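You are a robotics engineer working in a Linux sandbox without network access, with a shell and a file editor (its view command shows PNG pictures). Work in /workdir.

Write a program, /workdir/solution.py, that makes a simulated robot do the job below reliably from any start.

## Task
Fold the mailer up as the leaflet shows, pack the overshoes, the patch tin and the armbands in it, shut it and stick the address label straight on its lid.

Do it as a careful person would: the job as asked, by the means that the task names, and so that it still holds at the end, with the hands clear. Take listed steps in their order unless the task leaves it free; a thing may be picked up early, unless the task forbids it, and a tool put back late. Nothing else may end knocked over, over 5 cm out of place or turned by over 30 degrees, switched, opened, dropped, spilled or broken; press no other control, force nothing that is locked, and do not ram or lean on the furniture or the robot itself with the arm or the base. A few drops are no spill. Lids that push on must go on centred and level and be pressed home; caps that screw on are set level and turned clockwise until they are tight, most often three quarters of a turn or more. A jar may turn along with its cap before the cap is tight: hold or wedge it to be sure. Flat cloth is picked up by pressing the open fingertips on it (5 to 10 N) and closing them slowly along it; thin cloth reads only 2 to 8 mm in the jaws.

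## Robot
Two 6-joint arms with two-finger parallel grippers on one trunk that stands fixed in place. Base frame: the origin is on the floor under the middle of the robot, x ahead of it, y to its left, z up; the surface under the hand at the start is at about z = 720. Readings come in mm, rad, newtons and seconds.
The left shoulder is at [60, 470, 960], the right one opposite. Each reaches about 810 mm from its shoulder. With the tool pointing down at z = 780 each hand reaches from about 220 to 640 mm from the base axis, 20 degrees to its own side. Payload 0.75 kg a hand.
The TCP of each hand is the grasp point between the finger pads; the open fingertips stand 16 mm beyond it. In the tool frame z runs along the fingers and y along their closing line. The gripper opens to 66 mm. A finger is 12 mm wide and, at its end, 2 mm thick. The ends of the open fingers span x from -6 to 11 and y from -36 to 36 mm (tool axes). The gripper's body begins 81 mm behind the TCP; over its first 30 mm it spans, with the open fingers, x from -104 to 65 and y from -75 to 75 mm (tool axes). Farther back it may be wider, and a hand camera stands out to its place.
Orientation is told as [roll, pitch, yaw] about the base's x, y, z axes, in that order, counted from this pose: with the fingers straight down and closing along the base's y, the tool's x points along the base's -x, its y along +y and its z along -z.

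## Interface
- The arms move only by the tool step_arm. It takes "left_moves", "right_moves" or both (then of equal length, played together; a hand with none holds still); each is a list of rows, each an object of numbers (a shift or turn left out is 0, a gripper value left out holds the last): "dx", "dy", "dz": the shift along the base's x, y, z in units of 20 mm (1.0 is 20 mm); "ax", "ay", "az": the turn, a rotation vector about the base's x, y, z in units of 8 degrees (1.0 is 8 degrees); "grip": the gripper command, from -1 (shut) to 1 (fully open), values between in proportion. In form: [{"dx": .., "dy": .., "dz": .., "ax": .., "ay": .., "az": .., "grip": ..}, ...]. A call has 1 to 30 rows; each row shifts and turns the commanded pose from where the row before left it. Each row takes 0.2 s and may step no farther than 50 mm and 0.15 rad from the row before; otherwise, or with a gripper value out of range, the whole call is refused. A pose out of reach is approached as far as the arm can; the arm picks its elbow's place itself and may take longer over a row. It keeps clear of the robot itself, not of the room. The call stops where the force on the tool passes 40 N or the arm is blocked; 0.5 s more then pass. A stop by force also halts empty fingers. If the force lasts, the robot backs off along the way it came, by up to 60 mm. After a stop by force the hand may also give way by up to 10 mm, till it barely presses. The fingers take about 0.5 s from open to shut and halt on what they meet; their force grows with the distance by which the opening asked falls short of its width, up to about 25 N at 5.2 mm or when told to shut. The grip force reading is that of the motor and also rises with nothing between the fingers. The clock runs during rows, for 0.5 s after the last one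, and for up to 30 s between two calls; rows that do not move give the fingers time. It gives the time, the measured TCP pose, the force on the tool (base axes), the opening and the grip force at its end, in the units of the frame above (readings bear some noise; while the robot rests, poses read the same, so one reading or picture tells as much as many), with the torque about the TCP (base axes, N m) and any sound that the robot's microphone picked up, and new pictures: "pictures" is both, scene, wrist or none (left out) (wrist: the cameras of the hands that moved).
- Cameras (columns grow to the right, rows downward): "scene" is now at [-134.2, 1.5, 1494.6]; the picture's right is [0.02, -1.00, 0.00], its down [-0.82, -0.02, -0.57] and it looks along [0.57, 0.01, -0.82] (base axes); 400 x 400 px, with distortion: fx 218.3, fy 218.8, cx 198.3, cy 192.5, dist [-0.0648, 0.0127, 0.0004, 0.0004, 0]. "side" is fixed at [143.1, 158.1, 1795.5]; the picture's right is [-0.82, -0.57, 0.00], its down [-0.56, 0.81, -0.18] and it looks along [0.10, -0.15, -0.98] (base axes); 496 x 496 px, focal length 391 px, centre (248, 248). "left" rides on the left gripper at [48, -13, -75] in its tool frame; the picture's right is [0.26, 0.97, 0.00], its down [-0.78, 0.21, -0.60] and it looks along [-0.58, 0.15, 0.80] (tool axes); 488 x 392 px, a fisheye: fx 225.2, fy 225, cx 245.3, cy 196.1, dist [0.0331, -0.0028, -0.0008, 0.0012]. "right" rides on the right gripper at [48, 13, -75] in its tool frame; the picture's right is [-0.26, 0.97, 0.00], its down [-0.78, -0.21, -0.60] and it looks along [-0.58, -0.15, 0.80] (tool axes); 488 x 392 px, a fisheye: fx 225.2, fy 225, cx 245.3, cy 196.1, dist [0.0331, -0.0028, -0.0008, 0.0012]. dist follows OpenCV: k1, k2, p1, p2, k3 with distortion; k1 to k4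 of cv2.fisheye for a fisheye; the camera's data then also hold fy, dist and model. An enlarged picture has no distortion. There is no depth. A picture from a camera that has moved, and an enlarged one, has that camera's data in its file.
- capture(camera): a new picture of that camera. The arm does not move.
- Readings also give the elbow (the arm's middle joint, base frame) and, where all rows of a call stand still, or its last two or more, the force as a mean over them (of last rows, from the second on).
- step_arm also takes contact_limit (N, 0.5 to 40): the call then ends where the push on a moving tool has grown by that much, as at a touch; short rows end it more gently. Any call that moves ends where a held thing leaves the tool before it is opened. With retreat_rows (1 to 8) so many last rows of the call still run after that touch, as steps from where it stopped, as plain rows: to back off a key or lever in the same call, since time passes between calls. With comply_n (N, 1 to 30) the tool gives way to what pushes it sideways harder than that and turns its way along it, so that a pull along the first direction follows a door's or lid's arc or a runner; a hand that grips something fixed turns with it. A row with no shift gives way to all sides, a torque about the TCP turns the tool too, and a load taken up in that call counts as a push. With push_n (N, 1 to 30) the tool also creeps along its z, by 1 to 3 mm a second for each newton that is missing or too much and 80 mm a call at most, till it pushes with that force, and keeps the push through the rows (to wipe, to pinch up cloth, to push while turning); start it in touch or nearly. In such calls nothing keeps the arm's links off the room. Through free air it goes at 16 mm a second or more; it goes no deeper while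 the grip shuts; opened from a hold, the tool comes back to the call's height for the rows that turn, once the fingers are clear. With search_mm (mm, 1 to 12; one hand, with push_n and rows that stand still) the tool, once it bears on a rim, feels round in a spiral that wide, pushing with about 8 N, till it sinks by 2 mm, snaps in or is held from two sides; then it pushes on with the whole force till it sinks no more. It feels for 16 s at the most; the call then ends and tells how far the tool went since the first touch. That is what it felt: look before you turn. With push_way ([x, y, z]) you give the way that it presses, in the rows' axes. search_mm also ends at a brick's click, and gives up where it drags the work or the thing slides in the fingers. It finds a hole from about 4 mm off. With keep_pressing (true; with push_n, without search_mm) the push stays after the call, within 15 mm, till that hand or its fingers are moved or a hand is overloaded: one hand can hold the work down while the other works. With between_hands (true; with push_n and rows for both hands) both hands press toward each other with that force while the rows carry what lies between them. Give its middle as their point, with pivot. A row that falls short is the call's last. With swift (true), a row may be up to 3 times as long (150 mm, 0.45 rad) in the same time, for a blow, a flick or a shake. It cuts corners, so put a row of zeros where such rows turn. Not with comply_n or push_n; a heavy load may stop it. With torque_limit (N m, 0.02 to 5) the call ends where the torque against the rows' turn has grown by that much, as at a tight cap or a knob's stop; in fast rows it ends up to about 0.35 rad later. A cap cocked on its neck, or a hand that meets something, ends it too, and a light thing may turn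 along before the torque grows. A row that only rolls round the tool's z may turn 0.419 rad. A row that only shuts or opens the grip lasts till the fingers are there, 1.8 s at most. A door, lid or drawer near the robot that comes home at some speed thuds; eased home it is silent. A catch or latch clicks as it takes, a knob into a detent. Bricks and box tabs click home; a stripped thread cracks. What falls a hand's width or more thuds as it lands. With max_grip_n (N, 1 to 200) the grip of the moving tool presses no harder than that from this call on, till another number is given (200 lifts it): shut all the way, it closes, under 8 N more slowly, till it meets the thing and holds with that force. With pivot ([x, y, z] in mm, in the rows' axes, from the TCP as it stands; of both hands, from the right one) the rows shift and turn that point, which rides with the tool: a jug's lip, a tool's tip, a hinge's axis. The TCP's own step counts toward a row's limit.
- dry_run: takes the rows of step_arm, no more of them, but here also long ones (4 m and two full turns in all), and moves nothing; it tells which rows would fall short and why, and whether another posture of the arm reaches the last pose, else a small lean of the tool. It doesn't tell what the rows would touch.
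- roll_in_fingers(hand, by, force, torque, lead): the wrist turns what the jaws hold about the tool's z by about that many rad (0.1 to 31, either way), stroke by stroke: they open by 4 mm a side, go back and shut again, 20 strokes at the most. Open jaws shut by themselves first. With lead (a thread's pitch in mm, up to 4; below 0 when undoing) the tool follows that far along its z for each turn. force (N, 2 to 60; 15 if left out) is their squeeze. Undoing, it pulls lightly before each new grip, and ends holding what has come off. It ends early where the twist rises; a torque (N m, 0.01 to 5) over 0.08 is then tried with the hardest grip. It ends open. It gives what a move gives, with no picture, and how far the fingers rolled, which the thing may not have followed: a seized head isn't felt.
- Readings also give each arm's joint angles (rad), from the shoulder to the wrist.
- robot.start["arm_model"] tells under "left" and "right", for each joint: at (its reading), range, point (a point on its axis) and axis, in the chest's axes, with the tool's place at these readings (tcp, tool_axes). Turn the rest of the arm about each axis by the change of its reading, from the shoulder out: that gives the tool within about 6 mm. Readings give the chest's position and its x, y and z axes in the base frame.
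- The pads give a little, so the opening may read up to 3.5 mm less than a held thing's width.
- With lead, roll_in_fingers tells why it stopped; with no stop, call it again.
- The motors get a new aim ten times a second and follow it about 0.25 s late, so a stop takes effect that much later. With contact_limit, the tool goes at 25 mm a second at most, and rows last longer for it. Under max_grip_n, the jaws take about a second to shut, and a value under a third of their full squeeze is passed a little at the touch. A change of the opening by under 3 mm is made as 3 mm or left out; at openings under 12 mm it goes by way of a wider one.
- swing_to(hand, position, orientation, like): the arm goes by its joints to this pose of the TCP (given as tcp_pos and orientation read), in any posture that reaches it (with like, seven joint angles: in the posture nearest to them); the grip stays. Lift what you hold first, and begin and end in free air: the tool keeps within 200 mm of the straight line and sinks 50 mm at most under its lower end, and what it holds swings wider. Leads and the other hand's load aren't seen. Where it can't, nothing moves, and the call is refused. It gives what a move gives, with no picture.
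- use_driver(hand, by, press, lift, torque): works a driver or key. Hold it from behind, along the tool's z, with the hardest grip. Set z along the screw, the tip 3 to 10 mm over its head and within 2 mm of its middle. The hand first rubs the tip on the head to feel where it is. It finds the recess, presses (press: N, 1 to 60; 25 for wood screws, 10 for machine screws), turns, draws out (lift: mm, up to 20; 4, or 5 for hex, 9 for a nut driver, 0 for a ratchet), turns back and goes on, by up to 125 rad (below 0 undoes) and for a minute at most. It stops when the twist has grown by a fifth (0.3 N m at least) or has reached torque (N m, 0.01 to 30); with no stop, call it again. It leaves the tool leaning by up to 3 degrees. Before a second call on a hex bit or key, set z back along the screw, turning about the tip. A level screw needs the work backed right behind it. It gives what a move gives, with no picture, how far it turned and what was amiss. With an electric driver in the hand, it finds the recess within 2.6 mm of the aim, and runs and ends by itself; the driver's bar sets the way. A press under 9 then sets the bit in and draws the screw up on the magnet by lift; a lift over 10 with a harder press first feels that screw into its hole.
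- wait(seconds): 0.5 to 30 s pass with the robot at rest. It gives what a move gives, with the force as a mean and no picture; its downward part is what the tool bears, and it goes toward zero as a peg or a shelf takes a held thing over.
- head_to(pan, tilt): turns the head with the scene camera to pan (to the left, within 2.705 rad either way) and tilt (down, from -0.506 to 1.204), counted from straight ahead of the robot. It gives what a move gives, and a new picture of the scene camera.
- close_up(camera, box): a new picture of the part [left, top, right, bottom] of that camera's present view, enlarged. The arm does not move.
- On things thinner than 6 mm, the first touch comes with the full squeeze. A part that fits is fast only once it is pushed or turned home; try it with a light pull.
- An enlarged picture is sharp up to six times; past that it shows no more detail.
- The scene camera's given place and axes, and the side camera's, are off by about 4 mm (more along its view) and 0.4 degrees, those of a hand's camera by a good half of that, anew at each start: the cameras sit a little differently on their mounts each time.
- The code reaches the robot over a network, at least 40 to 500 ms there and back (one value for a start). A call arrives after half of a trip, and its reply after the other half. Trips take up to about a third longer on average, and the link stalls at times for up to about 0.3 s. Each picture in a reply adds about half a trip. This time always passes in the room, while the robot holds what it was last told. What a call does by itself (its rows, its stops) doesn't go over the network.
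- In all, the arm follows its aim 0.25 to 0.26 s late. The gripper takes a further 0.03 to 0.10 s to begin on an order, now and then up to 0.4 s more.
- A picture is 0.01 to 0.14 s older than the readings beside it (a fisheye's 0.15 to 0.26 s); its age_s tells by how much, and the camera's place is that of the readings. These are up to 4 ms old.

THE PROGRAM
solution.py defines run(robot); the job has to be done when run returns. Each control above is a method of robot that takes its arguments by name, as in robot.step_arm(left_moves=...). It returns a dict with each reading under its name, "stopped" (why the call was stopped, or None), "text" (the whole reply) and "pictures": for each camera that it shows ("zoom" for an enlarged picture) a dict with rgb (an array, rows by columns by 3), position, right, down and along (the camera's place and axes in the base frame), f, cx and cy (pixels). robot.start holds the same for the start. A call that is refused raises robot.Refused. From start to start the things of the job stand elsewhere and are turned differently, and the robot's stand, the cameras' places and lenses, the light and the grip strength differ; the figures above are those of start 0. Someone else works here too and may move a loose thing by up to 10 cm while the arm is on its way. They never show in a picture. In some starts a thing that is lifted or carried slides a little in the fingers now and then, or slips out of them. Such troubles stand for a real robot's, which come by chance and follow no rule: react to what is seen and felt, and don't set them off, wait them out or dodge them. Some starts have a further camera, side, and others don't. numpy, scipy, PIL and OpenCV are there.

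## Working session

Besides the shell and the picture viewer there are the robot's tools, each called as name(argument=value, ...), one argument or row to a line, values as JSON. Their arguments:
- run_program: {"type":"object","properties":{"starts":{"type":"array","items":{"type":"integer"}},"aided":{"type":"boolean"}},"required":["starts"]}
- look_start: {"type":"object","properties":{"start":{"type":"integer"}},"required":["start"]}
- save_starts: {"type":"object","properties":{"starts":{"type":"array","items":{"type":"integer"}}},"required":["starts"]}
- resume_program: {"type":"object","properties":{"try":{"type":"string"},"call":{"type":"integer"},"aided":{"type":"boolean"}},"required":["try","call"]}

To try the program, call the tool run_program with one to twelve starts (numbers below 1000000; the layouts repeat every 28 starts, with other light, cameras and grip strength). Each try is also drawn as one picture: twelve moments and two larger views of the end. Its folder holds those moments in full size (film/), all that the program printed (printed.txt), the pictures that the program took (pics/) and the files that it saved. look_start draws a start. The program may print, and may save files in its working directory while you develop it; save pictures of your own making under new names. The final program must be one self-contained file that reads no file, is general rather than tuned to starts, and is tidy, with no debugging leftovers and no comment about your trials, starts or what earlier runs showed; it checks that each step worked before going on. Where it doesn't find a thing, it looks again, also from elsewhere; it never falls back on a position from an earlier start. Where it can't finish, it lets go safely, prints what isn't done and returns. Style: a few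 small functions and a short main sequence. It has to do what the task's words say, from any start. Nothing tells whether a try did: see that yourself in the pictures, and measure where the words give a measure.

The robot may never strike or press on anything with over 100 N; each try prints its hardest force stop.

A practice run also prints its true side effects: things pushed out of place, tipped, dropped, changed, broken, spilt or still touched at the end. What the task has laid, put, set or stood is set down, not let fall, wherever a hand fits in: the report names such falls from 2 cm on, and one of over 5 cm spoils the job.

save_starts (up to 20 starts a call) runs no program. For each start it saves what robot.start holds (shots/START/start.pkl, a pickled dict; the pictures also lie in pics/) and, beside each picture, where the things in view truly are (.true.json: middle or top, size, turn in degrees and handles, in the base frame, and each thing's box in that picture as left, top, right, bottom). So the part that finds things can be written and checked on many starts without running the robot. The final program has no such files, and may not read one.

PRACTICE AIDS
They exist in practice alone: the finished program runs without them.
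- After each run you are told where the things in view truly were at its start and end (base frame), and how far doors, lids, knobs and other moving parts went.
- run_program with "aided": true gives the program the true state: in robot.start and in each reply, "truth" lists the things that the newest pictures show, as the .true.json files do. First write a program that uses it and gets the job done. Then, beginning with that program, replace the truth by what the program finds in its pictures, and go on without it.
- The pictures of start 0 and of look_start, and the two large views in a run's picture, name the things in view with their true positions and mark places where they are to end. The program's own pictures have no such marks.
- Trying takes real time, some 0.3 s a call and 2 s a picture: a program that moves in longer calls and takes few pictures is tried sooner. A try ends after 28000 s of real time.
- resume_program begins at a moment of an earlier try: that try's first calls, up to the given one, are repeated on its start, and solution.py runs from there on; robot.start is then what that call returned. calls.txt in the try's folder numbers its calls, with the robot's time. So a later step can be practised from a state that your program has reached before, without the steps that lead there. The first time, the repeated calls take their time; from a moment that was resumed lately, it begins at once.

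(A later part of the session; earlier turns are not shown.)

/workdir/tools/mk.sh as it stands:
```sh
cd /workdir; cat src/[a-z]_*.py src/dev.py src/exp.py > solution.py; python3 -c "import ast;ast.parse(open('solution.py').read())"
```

```bash
cd /workdir; cat src/dev.py; cat tools/last.sh; cat tools/fake.py; cat tools/plan.py; ls runs
```

```text
# ---------------------------------------------------------------- development harness
import pickle, time, traceback, os, copy
np.set_printoptions(precision=1, suppress=True, linewidth=200)
LOG = []; NOTE = []
def note(*a):
    NOTE.append(f"[{BASE + len(LOG)}] " + " ".join(str(x) for x in a))
BASE = 0
class Recorder:
    def __init__(s, robot):
        s._r = robot; s.start = robot.start; s.Refused = robot.Refused
    def __getattr__(s, name):
        def f(**kw):
            t = time.time(); r = getattr(s._r, name)(**kw)
            LOG.append((name, kw, r, time.time() - t))
            extra = [l for l in r['text'].split('\n') if not l.startswith(('left_', 'right_', 'time', 'chest', 'head', 'left joints', 'right joints', 'taken', 'truth')) and 'of its own' not in l]
            if extra or r['stopped']: note('  TEXT', extra, r['stopped'])
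            return r
        return f
def dev_save():
    pickle.dump(LOG, open('log.pkl', 'wb')); open('notes.txt', 'w').write('\n'.join(NOTE) + '\n')
def checkpoint(rig, name):
    r = rig.robot; rig.robot = None
    pickle.dump((BASE + len(LOG), rig.__dict__ | {'arms': {h: a.__dict__ for h, a in rig.arms.items()}}), open(f'cp_{name}.pkl', 'wb')); rig.robot = r
    note('CHECKPOINT', name); print('cp', name, BASE + len(LOG))
def restore(robot, run, name):
    global BASE
    BASE, d = pickle.load(open(f'/workdir/runs/{run}/cp_{name}.pkl', 'rb'))
    rig = Rig.__new__(Rig); rig.__dict__.update(d); rig.robot = robot
    for h, a in d['arms'].items():
        arm = Arm.__new__(Arm); arm.bent = np.zeros(6); arm.__dict__.update(a); rig.arms[h] = arm
    return rig
def dbg(rig, point, half=130, cam='side', tag=''):
    """debug picture; also notes the truth"""
    if cam == 'side':
        pic = rig.side; u, v = project(pic, point); w = max(42, pic['f'] * half / ((point - pic['position']) @ pic['along']))
        u, v = np.clip([u, v], w, 496 - w)
        r = rig.call('close_up', camera='side', box=[int(u - w), int(v - w), int(u + w), int(v + w)])
    else:
        scene_zoom(rig, point, half); r = LOG[-1][2]
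    note(tag, truth_line(r))
    return r
def truth_line(r):
    T = r.get('truth') or []
    sh = lambda n: ''.join(w[0].upper() if w in ('left', 'right') else w[:2] for w in n.split()[1:])
    return ' '.join([f"{sh(t['name'])}={t['now']:.0f}" for t in T if 'now' in t and abs(t['now']) > 0.6] + [f"{t['name']}@{t['centre']},{t['yaw']},{t.get('tilt')}" for t in T if t['name'] == 'mailer'])
def true_state(rig, tag=None, half=150):
    """box pose (calibrated frame) and hinge angles from the truth of a side zoom"""
    r = dbg(rig, vec(*rig.blank[:2], 760), half, tag=tag or '')
    T = {t['name']: t for t in r['truth']}
    piv = {'mailer': (0, 0), 'mailer front wall': (0, -54), 'mailer back wall': (0, 54), 'mailer left outer wall': (-93.3, 0), 'mailer right outer wall': (93.3, 0)}
    have = [n for n in piv if n in T]
    if 'mailer' in T:
        m = T['mailer']
        f = lambda x: np.r_[np.concatenate([(rot_z(np.radians(x[2]))[:2, :2] @ piv[n] + x[:2] - np.array(T[n].get('pivot', T[n]['centre'])[:2])) for n in have]), x[2] - m['yaw']]
        x = least_squares(f, np.r_[m['centre'][:2], m['yaw']]).x
        if not hasattr(rig, 'true_off'): rig.true_off = rig.blank - x; note('true_off', rig.true_off)
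        rig.blank = x + rig.true_off
    rig.true_things = getattr(rig, 'true_things', {}) | {t[0]: t for t in true_things(r['truth'])}
    rig.true = getattr(rig, 'true', {}) | {TRUE_NAMES[n[7:]]: t['now'] for n, t in T.items() if 'now' in t}
    return rig.true
TRUE_NAMES = {'front wall': 'front', 'back wall': 'back', 'lid': 'lid', 'tuck flap': 'flap'}
for _h in SIDE:
    for _a, _b in (('front ear',) * 2, ('back ear',) * 2, ('lid wing', 'wing'), ('outer wall', 'outer'), ('wall top', 'top'), ('inner wall', 'inner')):
        TRUE_NAMES[f'{_h} {_a}'] = f'{_h} {_b}'
PARTS = {'rail': ((-26, -75, -127), (19, 75, -95)), 'd405': ((-112, -23, -152), (-58, 23, -100)), 'mount': ((-58, -15, -166), (-24, 15, -116)),
         'fish': ((33, -24, -104), (61, 24, -80)), 'stalk': ((16, -21, -126), (56, 21, -101)), 'motor': ((-32, -37, -186), (24, 37, -127)), 'wrist': ((-38, -36, -250), (30, 36, -186))}
def _surf(lo, hi, d=12):
    g = np.stack(np.meshgrid(*[np.linspace(a, b, max(2, int((b - a) / d) + 1)) for a, b in zip(lo, hi)], indexing='ij'), -1).reshape(-1, 3)
    return g[((g == lo) | (g == hi)).any(1)]
PART_PTS = {k: _surf(*v) for k, v in PARTS.items()}
def finger_pts(gap, s):
    out = []
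    for d in list(np.arange(0, 71, 3.5)) + [82, 95]:
        e = min(d, 68)
        for x in np.linspace(-4.85 - .36 * e, 4.85 + .2 * e, 4):
            for y in (min(.1 * d, 7), 2.5 + .42 * e): out.append((x, s * (gap / 2 + y), -d))
    return np.array(out)
def box_dist(P, lo, hi):
    q = np.abs(P - (np.array(lo) + hi) / 2) - (np.array(hi) - lo) / 2
    return np.linalg.norm(np.maximum(q, 0), axis=-1) + np.minimum(q.max(-1), 0)
def poly_dist(P, poly):
    A = np.array(poly, float); B = np.roll(A, -1, 0); d = B - A
    w = P[:, None, :2] - A; t = np.clip((w * d).sum(-1) / (d * d).sum(-1), 0, 1)
    e = np.linalg.norm(w - t[..., None] * d, axis=-1).min(1)
    cross = ((A[:, 1] > P[:, None, 1]) != (B[:, 1] > P[:, None, 1])) & (P[:, None, 0] < A[:, 0] + w[..., 1] * d[:, 0] / (d[:, 1] + 1e-9))
    return np.hypot(np.where(cross.sum(1) % 2, 0, e), np.maximum(np.abs(P[:, 2]) - 1.5, 0))
def clearances(poses, gaps, qs=None, panels=None, things=(), fingers=False, only=None, far=30):
    """poses: hand -> fingertip pose. Returns sorted list of (distance, what)"""
    out = []; W = {}
    for h, (p, R) in poses.items():
        W[h] = {k: v @ R.T + p for k, v in PART_PTS.items()}
        W[h]['finger'] = np.vstack([finger_pts(gaps[h], s) for s in (1, -1)]) @ R.T + p
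        if qs and qs.get(h) is not None:
            pts = chain(h, qs[h])[2]; d = unit(pts[3] - pts[2]); a = unit(np.cross(d, [0, 0, 1])); b = np.cross(d, a)
            W[h]['fore'] = np.array([pts[2] + t * (pts[3] - pts[2]) + 36 * (i * a + j * b) for t in np.linspace(0, 1, 16) for i, j in ((1, 0), (-1, 0), (0, 1), (0, -1), (.8, .8), (-.8, .8), (.8, -.8), (-.8, -.8))])
    pc = {n: (p + R @ vec(*np.mean(PANELS[n][3], 0), 0), np.linalg.norm(np.array(PANELS[n][3]) - np.mean(PANELS[n][3], 0), axis=1).max()) for n, (p, R) in (panels or {}).items()}
    for h in (only or poses):
        for k, P in W[h].items():
            m = P.mean(0); rad = np.linalg.norm(P - m, axis=1).max() + far
            if k != 'finger': out.append((P[:, 2].min() - TABLE, f'{h} {k}-table'))
            if m[0] - rad < 182 and m[2] - rad < 835: out.append((box_dist(P, (-400, -700, 773), (182, 700, 835)).min(), f'{h} {k}-deck'))
            if m[0] + rad > 575: out.append((np.maximum((575 - P[:, 0]) * .875 + (P[:, 2] - 720) * .485, P[:, 2] - 995).min(), f'{h} {k}-leaflet'))
            for n, c, size, yaw in things:
                if P[:, 2].min() < c[2] + size[2] / 2 + far and np.linalg.norm(m - c) < rad + np.linalg.norm(size) / 2:
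                    out.append((box_dist((P - c) @ rot_z(np.radians(yaw)), -np.array(size) / 2, np.array(size) / 2).min(), f'{h} {k}-{n}'))
            if panels and (fingers or k != 'finger'):
                for n, (p, R) in panels.items():
                    if np.linalg.norm(m - pc[n][0]) < rad + pc[n][1]:
                        L = (P - p) @ R; L = L[np.abs(L[:, 2]) < far + 2]
                        if len(L): out.append((poly_dist(L, PANELS[n][3]).min(), f'{h} {k}-{n}'))
            for o, (p, R) in poses.items():
                if o != h and np.linalg.norm(m - p + 125 * R[:, 2]) < rad + 135:
                    L = (P - p) @ R
                    for k2, (lo, hi) in PARTS.items(): out.append((box_dist(L, lo, hi).min(), f'{h} {k}-{o} {k2}'))
    if len(poses) == 2 and np.linalg.norm(poses['left'][0] - poses['right'][0]) < 200:
        out.append((np.linalg.norm(W['left']['finger'][::3, None] - W['right']['finger'][None, ::3], axis=-1).min(), 'finger-finger'))
    return sorted(out)
def true_things(T):
    out = []
    for t in T:
        if t['name'] in ('overshoes', 'patch tin', 'armbands', 'small order board', 'label feeder'): out.append((t['name'], np.array(t['centre']), t['size'], t['yaw']))
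    return out
FINGERS = True
def caller():
    import sys
    f = sys._getframe(2); st = []; sw = f.f_code.co_name == 'swing'
    while f:
        if f.f_code.co_name not in ('_checked', 'move', 'swing', 'run', '<module>', 'settle', 'one', 'f') and 'sol' in f.f_code.co_filename: st.append(f'{f.f_code.co_name}:{f.f_lineno}')
        f = f.f_back
    return '<'.join(st[:2]) + (' swing' if sw else '')
_play = Rig.play
def _checked(self, full, jaws={}):
    worst = {}; who = caller(); paths = {h: [q for q, _ in P] for h, P in full.items()}
    n = len(next(iter(paths.values())))
    for k in sorted(set(list(range(0, n, 2)) + [n - 1])):
        qs = {h: paths[h][k] if h in paths else a.q for h, a in self.arms.items()}
        for d, w in clearances({h: a.pose(qs[h]) for h, a in self.arms.items()}, {h: a.opening + (jaws.get(h, a.opening) - a.opening) * k / n for h, a in self.arms.items()}, qs, panels=panel_poses(place_of(*self.blank), self.angles) if hasattr(self,'angles') and self.blank is not None else None, things=list(getattr(self, 'true_things', {}).values()), only=list(paths), far=8, fingers=who.endswith('swing'))[:3]:
            if d < 6 and not ('finger-' in w and w.split('-')[1] in ('overshoes', 'patch tin', 'armbands', 'small order board')): worst[w] = min(worst.get(w, 99), round(d))
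    for h, P in paths.items():
        m = min(abs(q[4]) for q in P)
        if m < 0.15: worst[h + ' q5'] = round(float(m), 2)
    if worst: note('  CLEAR', who, {k.replace('right','R').replace('left','L'): v for k, v in worst.items()})
    return _play(self, full, jaws)
if globals().get('CHECK', True): Rig.play = _checked
def where(rig, hand, finger=0):
    a = rig.arms[hand]; p, R = a.pose(); at, B = place_of(*rig.blank)
    return B.T @ (p + R[:, 1] * SIDE[hand] * finger * a.gap / 2 - at) * [SIDE[hand], 1, 1]
def rep(rig, tag, hand=None, finger=0, half=230):
    if hand: note(tag, where(rig, hand, finger), rig.arms[hand].force, round(rig.arms[hand].gap, 1))
    return true_state(rig, '     ' if hand else tag, half)
def look(rig, tag='look'):
    rig.angles = true_state(rig, tag, 260)
def find_obstacles(rig):
    rig.obstacles = {n: (c[0], c[1], yaw, size[0], size[1]) for n, c, size, yaw in rig.true_things.values() if n in ('small order board', 'label feeder')}

_joints = Arm.joints
def _joints2(self, pose, near=None):
    q = _joints(self, pose, near); e = np.degrees(apart(self.pose(q), pose)[1])
    if e > 6: note('  CLEAR', caller(), {self.hand[0].upper() + ' leant': -round(e)})
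    return q
Arm.joints = _joints2
cd /workdir; d=runs/$(ls runs|tail -1); echo $d; python3 - "$d" "${1:-zzzz}" <<'PY'
import sys,re
prev={}; out=[]
for l in open(sys.argv[1]+'/notes.txt'):
    l=l.rstrip()
    if re.search(sys.argv[2],l): continue
    cont=bool(re.match(r'\[\d+\]       ',l))
    if 'mailer@' in l or re.search(r' \w+=-?\d+',l) and 'TEXT' not in l:
        cur={k:int(v) for k,v in re.findall(r'(\w+)=(-?\d+)',l)}
        m=re.search(r'mailer@\[(-?\d+).0, (-?\d+).0, (\d+).0\],(-?\d+).0,(\S+)',l); head=re.sub(r' \w+=-?\d+| ?mailer@.*','',l)
        full='look' in head and False
        ch=[f'{k}={v}' for k,v in sorted(cur.items()) if abs(v-prev.get(k,0))>1]+[f'{k}~' for k in prev if k!='pos' and k not in cur and abs(prev[k])>3]
        for k in list(prev):
            if k!='pos' and k not in cur: del prev[k]
        for k,v in cur.items():
            if abs(v-prev.get(k,0))>1: prev[k]=v
        if m:
            p=tuple(int(x) for x in m.groups()[:4])
            if 'pos' not in prev or max(abs(a-b) for a,b in zip(p,prev['pos']))>1: ch.append('@%d,%d,%d,%d'%p+(' tilt '+m.group(5) if m.group(5)!='0' else '')); prev['pos']=p
        l=(' |' if cont else head)+' '+' '.join(ch)
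    l=re.sub(r'(?<=\d)\.\d?(?=[ \]])','',l) if 'calib' not in l and False else l
    l=re.sub(r'\[ +','[',re.sub(r' +',' ',l))[:200]
    if cont and out: out[-1]+=l
    else: out.append(l)
print('\n'.join(out))
PY
"""offline check of the moves: python3 tools/fake.py 'code using rig' layouts..."""
import sys,pickle,subprocess,collections,multiprocessing
subprocess.run('sh /workdir/tools/mk.sh',shell=True,cwd='/workdir')
src=open('/workdir/solution.py').read(); exec(compile(src,'/workdir/solution.py','exec'))
sys.path.insert(0,'/workdir/tools'); from layouts import things as lay_things, rect
def _play(self,paths,jaws={}):
    for h,P in paths.items():
        arm=self.arms[h]; arm.q=arm.aim=P[-1][0]; p,R=arm.pose()
        if p[2]<TABLE+3:
            q=arm.solve(vec(p[0],p[1],TABLE+3),R,arm.q)
            if q is not None: arm.q=q
        self.rows+=len(P)/len(paths)
    for h,mm in jaws.items(): self.arms[h].opening=self.arms[h].gap=mm
Arm.learn=lambda s:None
def _call(s,name,**k):
    for a in s.arms.values(): a.gap=a.opening
    s.rows+=k.get('seconds',0)*5+4
Rig.call=_call
def look(rig,*a,**k): pass
def rep(*a,**k): pass
def checkpoint(*a): pass
def one(arg):
    code,s=arg; NOTE.clear()
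    class R: start=pickle.load(open(f'/workdir/shots/{s}/start.pkl','rb'))
    rig=Rig(R); T,o=lay_things(s); rig.true_things=o; rig.angles={}; rig.rows=0; rig.T=T
    rig.blank=vec(*T['mailer']['centre'][:2],T['mailer']['yaw'])
    for h,a in rig.arms.items(): a.q=a.aim=a.joints(REST[h]); a.goal=REST[h]
    try: exec(code,globals(),{'rig':rig,'s':s})
    except Trouble as e: note('  CLEAR',caller_of(e),{'TROUBLE '+str(e)[:30]:-99})
    return s,list(NOTE),rig.rows/5
def caller_of(e): return '>'.join(f'{f.name}:{f.lineno}' for f in [f for f in traceback.extract_tb(e.__traceback__) if f.name not in('move','swing','joints','<dictcomp>','<module>','one')][-2:])
if __name__=='__main__':
    L=[int(x) for x in sys.argv[2:]] or [0,3,9,12,20,27]
    with multiprocessing.Pool() as P: res=P.map(one,[(sys.argv[1],s) for s in L])
    W=collections.defaultdict(lambda:collections.defaultdict(list))
    for s,notes,t in res:
        for n in notes:
            if 'CLEAR' in n:
                head,d=n.split('CLEAR ')[1].split(' {',1)
                for k,v in eval('{'+d).items(): W[head][k].append((v,s))
    for head,d in W.items(): print(head,'; '.join(f"{k} {min(v)[0]}@{min(v)[1]}x{len({s for _,s in v})}" for k,v in d.items()))
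    print('time',round(max(t for _,_,t in res)))
import sys, itertools, re
IGNORE=[]
CHECK=False
import glob
for f in sorted(glob.glob('/workdir/src/[a-d]_*.py'))+['/workdir/src/dev.py']: exec(open(f).read())
from scipy.spatial import cKDTree
def bpose(box, hand, point, aim, finger=0, gap=0):
    s=SIDE[hand]; at,B=place_of(*box)
    R=rot_z(np.radians(box[2]+90))@(aim if np.ndim(aim)==2 and s==1 else np.diag([1,-1,1])@aim@np.diag([1,-1,1]) if np.ndim(aim)==2 else tool(s*aim[0],aim[1],s*aim[2]))
    return at+B@(vec(*point)*[s,1,1])-R@vec(0,s*finger*gap/2,0),R
def slabs(box,feeder=232,goods=245):
    at,B=place_of(*box)
    return [('FEEDER',at+B@vec(feeder+150,120,37.5),[300,330,75],box[2]),('GOODS',at+B@vec(-goods-150,60,13),[300,500,26],box[2])]
def ik(hand,pose,near=None):
    q=joints_for(hand,pose[0]-pose[1]@TIP,pose[1],near)
    if q is None: return None,-1
    w=pose[0]-pose[1]@(TIP+[0,0,HAND])-vec(60,-470*SIDE[hand],960)
    return q,min(604-np.linalg.norm(w),5+100*np.min(np.minimum(q-LIMITS[0],LIMITS[1]-q)[[0,1,3,4,5]]))
def frame(box,angles,things=None,show=3,tag='',**hands):
    poses={h:bpose(box,h,*a) for h,a in hands.items()}; gaps={h:(a[3] if len(a)>3 else 0) for h,a in hands.items()}
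    iks={h:ik(h,p) for h,p in poses.items()}
    c=clearances(poses,gaps,{h:v[0] for h,v in iks.items()},panel_poses(place_of(*box),angles),slabs(box) if things is None else things)
    if show: print(tag,{h[0]:round(v[1]) for h,v in iks.items()},[(round(d),w.replace('right','R').replace('left','L')) for d,w in c[:show]])
    return min(c[0][0],min(v[1] for v in iks.values()))
def panel_cloud(box,angles,d=7):
    out=[]
    for n,(p,R) in panel_poses(place_of(*box),angles).items():
        poly=np.array(PANELS[n][3],float); g=np.stack(np.meshgrid(np.arange(poly[:,0].min(),poly[:,0].max(),d),np.arange(poly[:,1].min(),poly[:,1].max(),d),[0]),-1).reshape(-1,3)
        g=np.vstack([g[poly_dist(g,poly)==0],rim(poly,3.0)[0]]); out.append(g@R.T+p)
    return np.vstack(out)
BODY=np.vstack([_surf(*v,d=20) for v in PARTS.values()])
def search(boxes,hand,frames,aims,top=6,other=None,slab={},fingerw=True):
    """frames: list of (angles, point, finger, gap); one aim for all"""
    pre=[]
    for box in boxes:
        for angles,point,finger,gap in frames:
            cloud=panel_cloud(box,angles)
            if other:
                p,R=bpose(box,'left' if hand=='right' else 'right',*other); cloud=np.vstack([cloud,np.vstack(list(PART_PTS.values())+[finger_pts(0,1),finger_pts(0,-1)])@R.T+p])
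            F=np.vstack([finger_pts(gap,s) for s in (1,-1)]); F=F[F[:,2]<-20][::2]
            pre.append((box,cKDTree(cloud),point,finger,gap,F,slabs(box,**slab)))
    res=[]; cut=-99
    for aim in aims:
        worst=(99,'')
        for k,(box,tree,point,finger,gap,F,things) in enumerate(pre):
            p,R=bpose(box,hand,point,aim,finger,gap); m=ik(hand,(p,R))[1]
            if m<5: worst=(-99,'ik'); break
            P=BODY@R.T+p
            c=[(m,'ik'),(P[:,2].min()-TABLE,'table'),(box_dist(P,(-400,-700,773),(182,700,835)).min(),'deck')]+[(box_dist((P-c)@rot_z(np.radians(y)),-np.array(sz)/2,np.array(sz)/2).min(),n) for n,c,sz,y in things]
            if min(c)[0]>cut:
                L=(tree.data-p)@R; c.append((min(box_dist(L,lo,hi).min() for lo,hi in PARTS.values())-1.5,'panel'))
                if fingerw: c.append(((tree.query(F@R.T+p)[0].min()-3)*4+2,'finger'))
            worst=min(worst,(min(c)[0],min(c)[1]+str(k)))
            if worst[0]<cut: break
        if worst[0]>cut:
            res.append((round(worst[0],1),aim,worst[1])); res.sort(key=lambda r:-r[0]); res=res[:top]
            if len(res)==top: cut=res[-1][0]
    return res
def aims(towards=range(-30,200,15),leans=range(0,76,10),yaws=range(-180,180,15)):
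    return [(t,l,y) for l in leans for t in (towards if l else [0]) for y in yaws]
def on_panel(name,angles,u,v,w=0):
    P=panel_poses((vec(0,0,0),np.eye(3)),angles)[name]; B=rot_z(-np.pi/2); return P[0]+P[1]@vec(u,v,w),B@P[1]@B.T
def pr(tag,res): print(tag,[(float(a),b,c) for a,b,c in res])

def show(tag,boxes,angles,**hands):
    """angles are for the true left/right names"""
    out=[]
    for box in boxes:
        poses={h:bpose(box,h,*a) for h,a in hands.items()}; gaps={h:(a[3] if len(a)>3 else 0) for h,a in hands.items()}
        iks={h:ik(h,x) for h,x in poses.items()}
        c=clearances(poses,gaps,{h:v[0] for h,v in iks.items()},panel_poses(place_of(*box),angles),slabs(box))
        out.append(' '.join(f"{h[0]}{v[1]:.0f}"+('' if v[0] is None else '('+','.join(f'{x:.1f}' for x in v[0][3:])+')') for h,v in iks.items())+f" {c[0][0]:.0f} "+c[0][1].replace('right','R').replace('left','L'))
    print(tag,' | '.join(out))
def score(boxes,hand,fr,aim,things,other=None):
    angles,point,finger,gap=fr; worst=(99,'')
    for box in boxes:
        p,R=bpose(box,hand,point,aim,finger,gap); q,m=ik(hand,(p,R))
        poses={hand:(p,R)}; gaps={hand:gap}
        if other:
            o='left' if hand=='right' else 'right'; poses[o]=bpose(box,o,*other); gaps[o]=0
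        c=clearances(poses,gaps,{hand:q},panel_poses(place_of(*box),angles),things(box),only=[hand],far=20)
        c=[x for x in c if not ('finger-' in x[1] and 'finger-finger' not in x[1] and 'deck' not in x[1] and 'FEEDER' not in x[1] and 'GOODS' not in x[1])]
        worst=min(worst,c[0],(m,'ik'))
    return worst
def chain_search(boxes,hand,frames,aim,things=slabs,other=None,cap=15,pen=0.06):
    """greedy: each frame's aim is refined from the one before"""
    out=[]
    for fr in frames:
        start=np.array(aim,float); f=lambda a: min(cap,score(boxes,hand,fr,tuple(a),things,other)[0])-pen*np.linalg.norm((a-start)*[.7,1,.7])
        best=start.copy(); fb=f(best)
        for st in (12,6,3):
            for _ in range(6):
                cands=[best+st*np.array(d)*[1.3,.6,1.3] for d in itertools.product((-1,0,1),repeat=3) if 0<sum(map(abs,d))<3]
                v=[f(c) for c in cands]; k=int(np.argmax(v))
                if v[k]<=fb+.05: break
                best,fb=cands[k],v[k]
        aim=tuple(int(round(x)) for x in best); sc=score(boxes,hand,fr,aim,things,other); print('  ',np.round(fr[1]),aim,round(sc[0],1),sc[1]); out.append(aim)
    return out
def opt_path(boxes,hand,mk,way,things=slabs,other=None,cap=14,iters=500,free=None,seed=0):
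    """way: list of (params..., aim); mk(*params) -> frame. Random local search on the aims."""
    rng=np.random.default_rng(seed); P=np.array([w[:-1] for w in way],float); A=np.array([w[-1] for w in way],float); n=len(way)
    def seg(A,k):
        worst=(99,''); tot=0
        R0,R1=tool(*A[k]),tool(*A[k+1])
        for t in ((0,.33,.67,1) if k==n-2 else (0,.33,.67)):
            R=turn(t*turn_of(R1@R0.T))@R0; o=other(*(P[k]+t*(P[k+1]-P[k]))) if callable(other) else other
            sc=score(boxes,hand,mk(*(P[k]+t*(P[k+1]-P[k]))),R,things,o); worst=min(worst,sc); tot+=max(0,cap-sc[0])**2
        return tot+np.degrees(np.linalg.norm(turn_of(R1@R0.T)))**2*0.02,worst
    S=[seg(A,k) for k in range(n-1)]
    for it in range(iters):
        k=rng.integers(n); m=min(n,k+rng.integers(1,3)); B=A.copy(); B[k:m]+=np.round(rng.normal(size=3)*[9,4,12]*rng.choice([.4,1,1.6]))
        if free and not all(free(j,B[j]) for j in range(k,m)): continue
        ks=range(max(0,k-1),min(n-1,m)); new={j:seg(B,j) for j in ks}
        if sum(v[0] for v in new.values())<sum(S[j][0] for j in ks):
            A=B
            for j in ks: S[j]=new[j]
    print(', '.join(str(tuple(w[:-1])+(tuple(int(x) for x in a),)) for w,a in zip(way,A)))
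    print([(round(float(s[1][0])),s[1][1].replace('right ','').replace('left ','L')) for s in S])
def best_aim(boxes,hand,frames,cands,things=slabs,top=6,fingers=True):
    """frames: (angles, point, finger, gap, other) ; other=(point,aim,finger,gap) or None"""
    res=[]; cut=-99; o='left' if hand=='right' else 'right'
    for aim in cands:
        worst=(99,'')
        for box in boxes:
            for k,(angles,point,finger,gap,other) in enumerate(frames):
                p,R=bpose(box,hand,point,aim,finger,gap); q,m=ik(hand,(p,R))
                if m<max(3,cut): worst=(-99,'ik'); break
                poses={hand:(p,R)}; gaps={hand:gap}
                if other: poses[o]=bpose(box,o,*other); gaps[o]=other[3] if len(other)>3 else 0
                c=clearances(poses,gaps,{hand:q},panel_poses(place_of(*box),angles),things(box),far=25,only=None if other else [hand])
                c=[x for x in c if hand in x[1].split('-')[0] or '-'+hand+' ' in x[1] and x[1].split(' ')[-1] in PARTS or x[1]=='finger-finger']
                worst=min(worst,(c[0][0],c[0][1].replace('right ','').replace('left ','L')+str(k)),(m,'ik'))
                if worst[0]<cut: break
            if worst[0]<cut or worst[0]==-99: break
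        if worst[0]>cut:
            res.append((round(worst[0],1),aim,worst[1])); res.sort(key=lambda r:-r[0]); res=res[:top]
            if len(res)==top: cut=res[-1][0]
    return res
def joint_score(boxes,frames,things=slabs):
    """frames: (angles, {hand:(point,aim,finger,gap)})"""
    worst=(99,'')
    for box in boxes:
        for k,(angles,hands) in enumerate(frames):
            poses={h:bpose(box,h,*a) for h,a in hands.items()}; gaps={h:(a[3] if len(a)>3 else 0) for h,a in hands.items()}
            iks={h:ik(h,x) for h,x in poses.items()}
            c=clearances(poses,gaps,{h:v[0] for h,v in iks.items()},panel_poses(place_of(*box),angles),things(box),far=25)
            c=[x for x in c if not any(re.search(p,x[1]) for p in IGNORE)] or [(30,'far')]
            worst=min(worst,(round(float(c[0][0]),1),c[0][1].replace('right','R').replace('left','L')+str(k)),(round(float(min(v[1] for v in iks.values())),1),'ik'+str(k)))
    return worst
def climb(f,x,steps,iters=150,seed=0,lo=None,hi=None):
    rng=np.random.default_rng(seed); x=np.array(x,float); best=f(x)
    for it in range(iters):
        y=np.round(x+rng.normal(size=len(x))*steps*(rng.random(len(x))<.5)*rng.choice([.4,1,2]))
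        if lo is not None: y=np.clip(y,lo,hi)
        v=f(y)
        if v[0]>best[0]: x,best=y,v
    print([int(k) for k in x],best); return x
def tune(boxes,mk,way,steps,lo,hi,iters=400,cap=18,seed=0,things=slabs,smooth=0.01):
    """way: rows (fixed..., free...) with the last three an aim; steps/lo/hi for every column (0 = fixed). mk(row_without_aim, R) -> frames"""
    rng=np.random.default_rng(seed); A=np.array(way,float); n=len(A); steps=np.array(steps,float)
    def seg(A,k):
        R0,R1=tool(*A[k,-3:]),tool(*A[k+1,-3:]); w=turn_of(R1@R0.T); worst=(99,''); tot=0
        for t in ((0,.5,1) if k==n-2 else (0,.5)):
            sc=joint_score(boxes,mk(*(A[k,:-3]+t*(A[k+1,:-3]-A[k,:-3])),turn(t*w)@R0),things); worst=min(worst,sc); tot+=max(0,cap-sc[0])**2
        return tot+smooth*(np.degrees(np.linalg.norm(w))**2+((A[k,:-3]-A[k+1,:-3])[steps[:-3]>0]**2).sum()),worst
    S=[seg(A,k) for k in range(n-1)]
    for it in range(iters):
        c=np.array([s[0] for s in S])+1; k=min(n-1,rng.choice(n-1,p=c/c.sum())+rng.integers(2)); a,b=max(0,k-rng.integers(2)*rng.integers(3)),min(n,k+1+rng.integers(2)*rng.integers(3))
        B=A.copy(); B[a:b]+=np.round(rng.normal(size=len(steps))*steps*rng.choice([.4,1,2])*(rng.random(len(steps))<.7)); B=np.where(steps>0,np.clip(B,lo,hi),A)
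        ks=range(max(0,a-1),min(n-1,b)); new={j:seg(B,j) for j in ks}
        if sum(v[0] for v in new.values())<sum(S[j][0] for j in ks):
            A=B
            for j in ks: S[j]=new[j]
    print(', '.join(str(tuple(int(x) for x in r[:-3])+(tuple(int(x) for x in r[-3:]),)) for r in A)); print([(round(s[1][0]),s[1][1]) for s in S])
def outward(hand, point): return (point - vec(60, -470 * SIDE[hand], 0)) * [1, 1, 0]
003_start0
004_start0
005_start5
006_start5
006_start9
007_start14
007_start9
008_start9
009_start9
010_start9
011_start9
012_start9
013_start9
014_start9
015_start9
016_start9
017_start9
018_start9
019_start9
020_start9
021_start9
022_start9
023_start9
024_start9
025_start9
026_start9
027_start9
028_start9
029_start9
030_start9
031_start9
032_start9
033_start9
034_start9
035_start9
036_start9
037_start9
038_start9
039_start9
040_start9
041_start9
042_start9
043_start9
044_start9
045_start9
046_start9
047_start9
048_start9
049_start9
050_start9
051_start9
052_start9
053_start9
054_start9
055_start9
056_start9
057_start9
058_start9
059_start9
060_start9
061_start9
062_start9
063_start9
064_start9
065_start9
066_start9
067_start9
068_start9
```

```bash
cd /workdir; grep -n -A28 "def raise_front_wall" runs/043_start9/solution.py | head -60; sed -n '/^def run/,$p' runs/062_start9/solution.py; sed -n '/^def run/,$p' runs/046_start9/solution.py;  sed -n '/^def run/,$p' runs/047_start9/solution.py; sed -n '/^def run/,$p' runs/066_start9/solution.py
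```

```text
831:def raise_front_wall(rig):
832-    """Pry the front wall up and push it upright."""
833-    def edge(d, z, u=50):
834-        return spot(rig, "left", (u, -54 - d, z), (58, 14, -90), -1)
835-
836-    rig.grip(left=62)
837-    rig.swing(left=edge(70, 110, 30))
838-    hold(rig, "right", 3, 5, (105, 36, -100), 19)
839-    look(rig)
840-    pry(rig, "left", lambda d, z: (29, -54 - d, z), 62.7, (0, 10, -90), force=8)
841-    rep(rig,'pried','left',-1)
842-    rig.move(left=[edge(62, 48, 35), edge(70, 35), edge(69, 9)])
843-    look(rig)
844-    rig.move(step=6, free=False, jaws={"left": 40}, left=[edge(*vec(*arc(63, a)) - (4 - a / 8, 14)) for a in (25, 40, 55, 70, 85, 103)])
845-    rig.call("wait", seconds=2)
846-    rep(rig,'up','left',-1)
847-    rig.move(left=[edge(20, 50), edge(50, 50), edge(50, 90)])
848-    rig.angles["front"] = 50
849-    leave(rig, "right", 20, 80)
850-
851-
852-def set_crease(rig, wall, way, last):
853-    """Push a wall far over and keep it there, so that it will stand upright by itself."""
854-    arm = rig.arms["left"]
855-    rig.move(step=10, free=False, left=way)
856-    rep(rig, 'over', 'left')
857-    lead = vec(0, 0, -8)
858-    for _ in range(8):
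859-        rig.move(step=5, free=False, left=shifted(last, lead))
def run(robot):
    robot=Recorder(robot); rig=restore(robot,'058_start9','over'); hand='left'
    try:
        def at(u,z): return spot(rig,'right',(u,32,z),(92,76,182))
        rig.move(right=spot(rig,'right',(0,20,130),(105,68,105)))
        rig.swing(right=at(0,130)); rig.move(right=[at(-50,85),at(-98,80)]); rig.settle('right'); rep(rig,'over','right')
        for F in (6,12,17,22,26,30):
            rig.work(step=3,right=pressing(at(-98,72),F)); rig.call('wait',seconds=1); rep(rig,F,'right')
        rig.call('capture',camera='right')
        checkpoint(rig,'down')
        rig.grip(left=0); rep(rig,'tight','left',-1)
        rig.move(right=[at(-98,82),at(-20,100)]); rep(rig,'off','right'); checkpoint(rig,'pressed')
        rig.grip(left=30); rep(rig,'open','left',-1)
        rig.grip(left=66); rep(rig,'open','left',-1)
    except Exception: print(traceback.format_exc()[-400:])
    finally: dev_save()
def run(robot):
    robot=Recorder(robot); rig=restore(robot,'045_start9','raised')
    try:
        part2(rig)
    except Exception: print(traceback.format_exc()[-400:])
    finally: dev_save()
def run(robot):
    robot=Recorder(robot); rig=restore(robot,'046_start9','taken')
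    try:
        look(rig)
        r=rig.arms['right']
        rig.blank=vec(365,20,-90)
        rig.move(step=8,free=False,right=pressing(spot(rig,'right',(30,-52.5,4),(90,14,-90),1,3),3))
        rig.move(step=8,free=False,right=pressing(r.goal,12))
        look(rig)
        rig.grip(left=0)
        fold_ear(rig,'left','front'); fold_ear(rig,'left','back')
        leave(rig,'left',20,30); look(rig); checkpoint(rig,'ears')
    except Exception: print(traceback.format_exc()[-400:])
    finally: dev_save()
def run(robot):
    robot=Recorder(robot)
    try:
        rig=restore(robot,'064_start9','straight')
        for hand in ('left','right'): crease_side(rig,hand)
        checkpoint(rig,'sides')
    except Exception: print(traceback.format_exc()[-300:])
    finally: dev_save()
```

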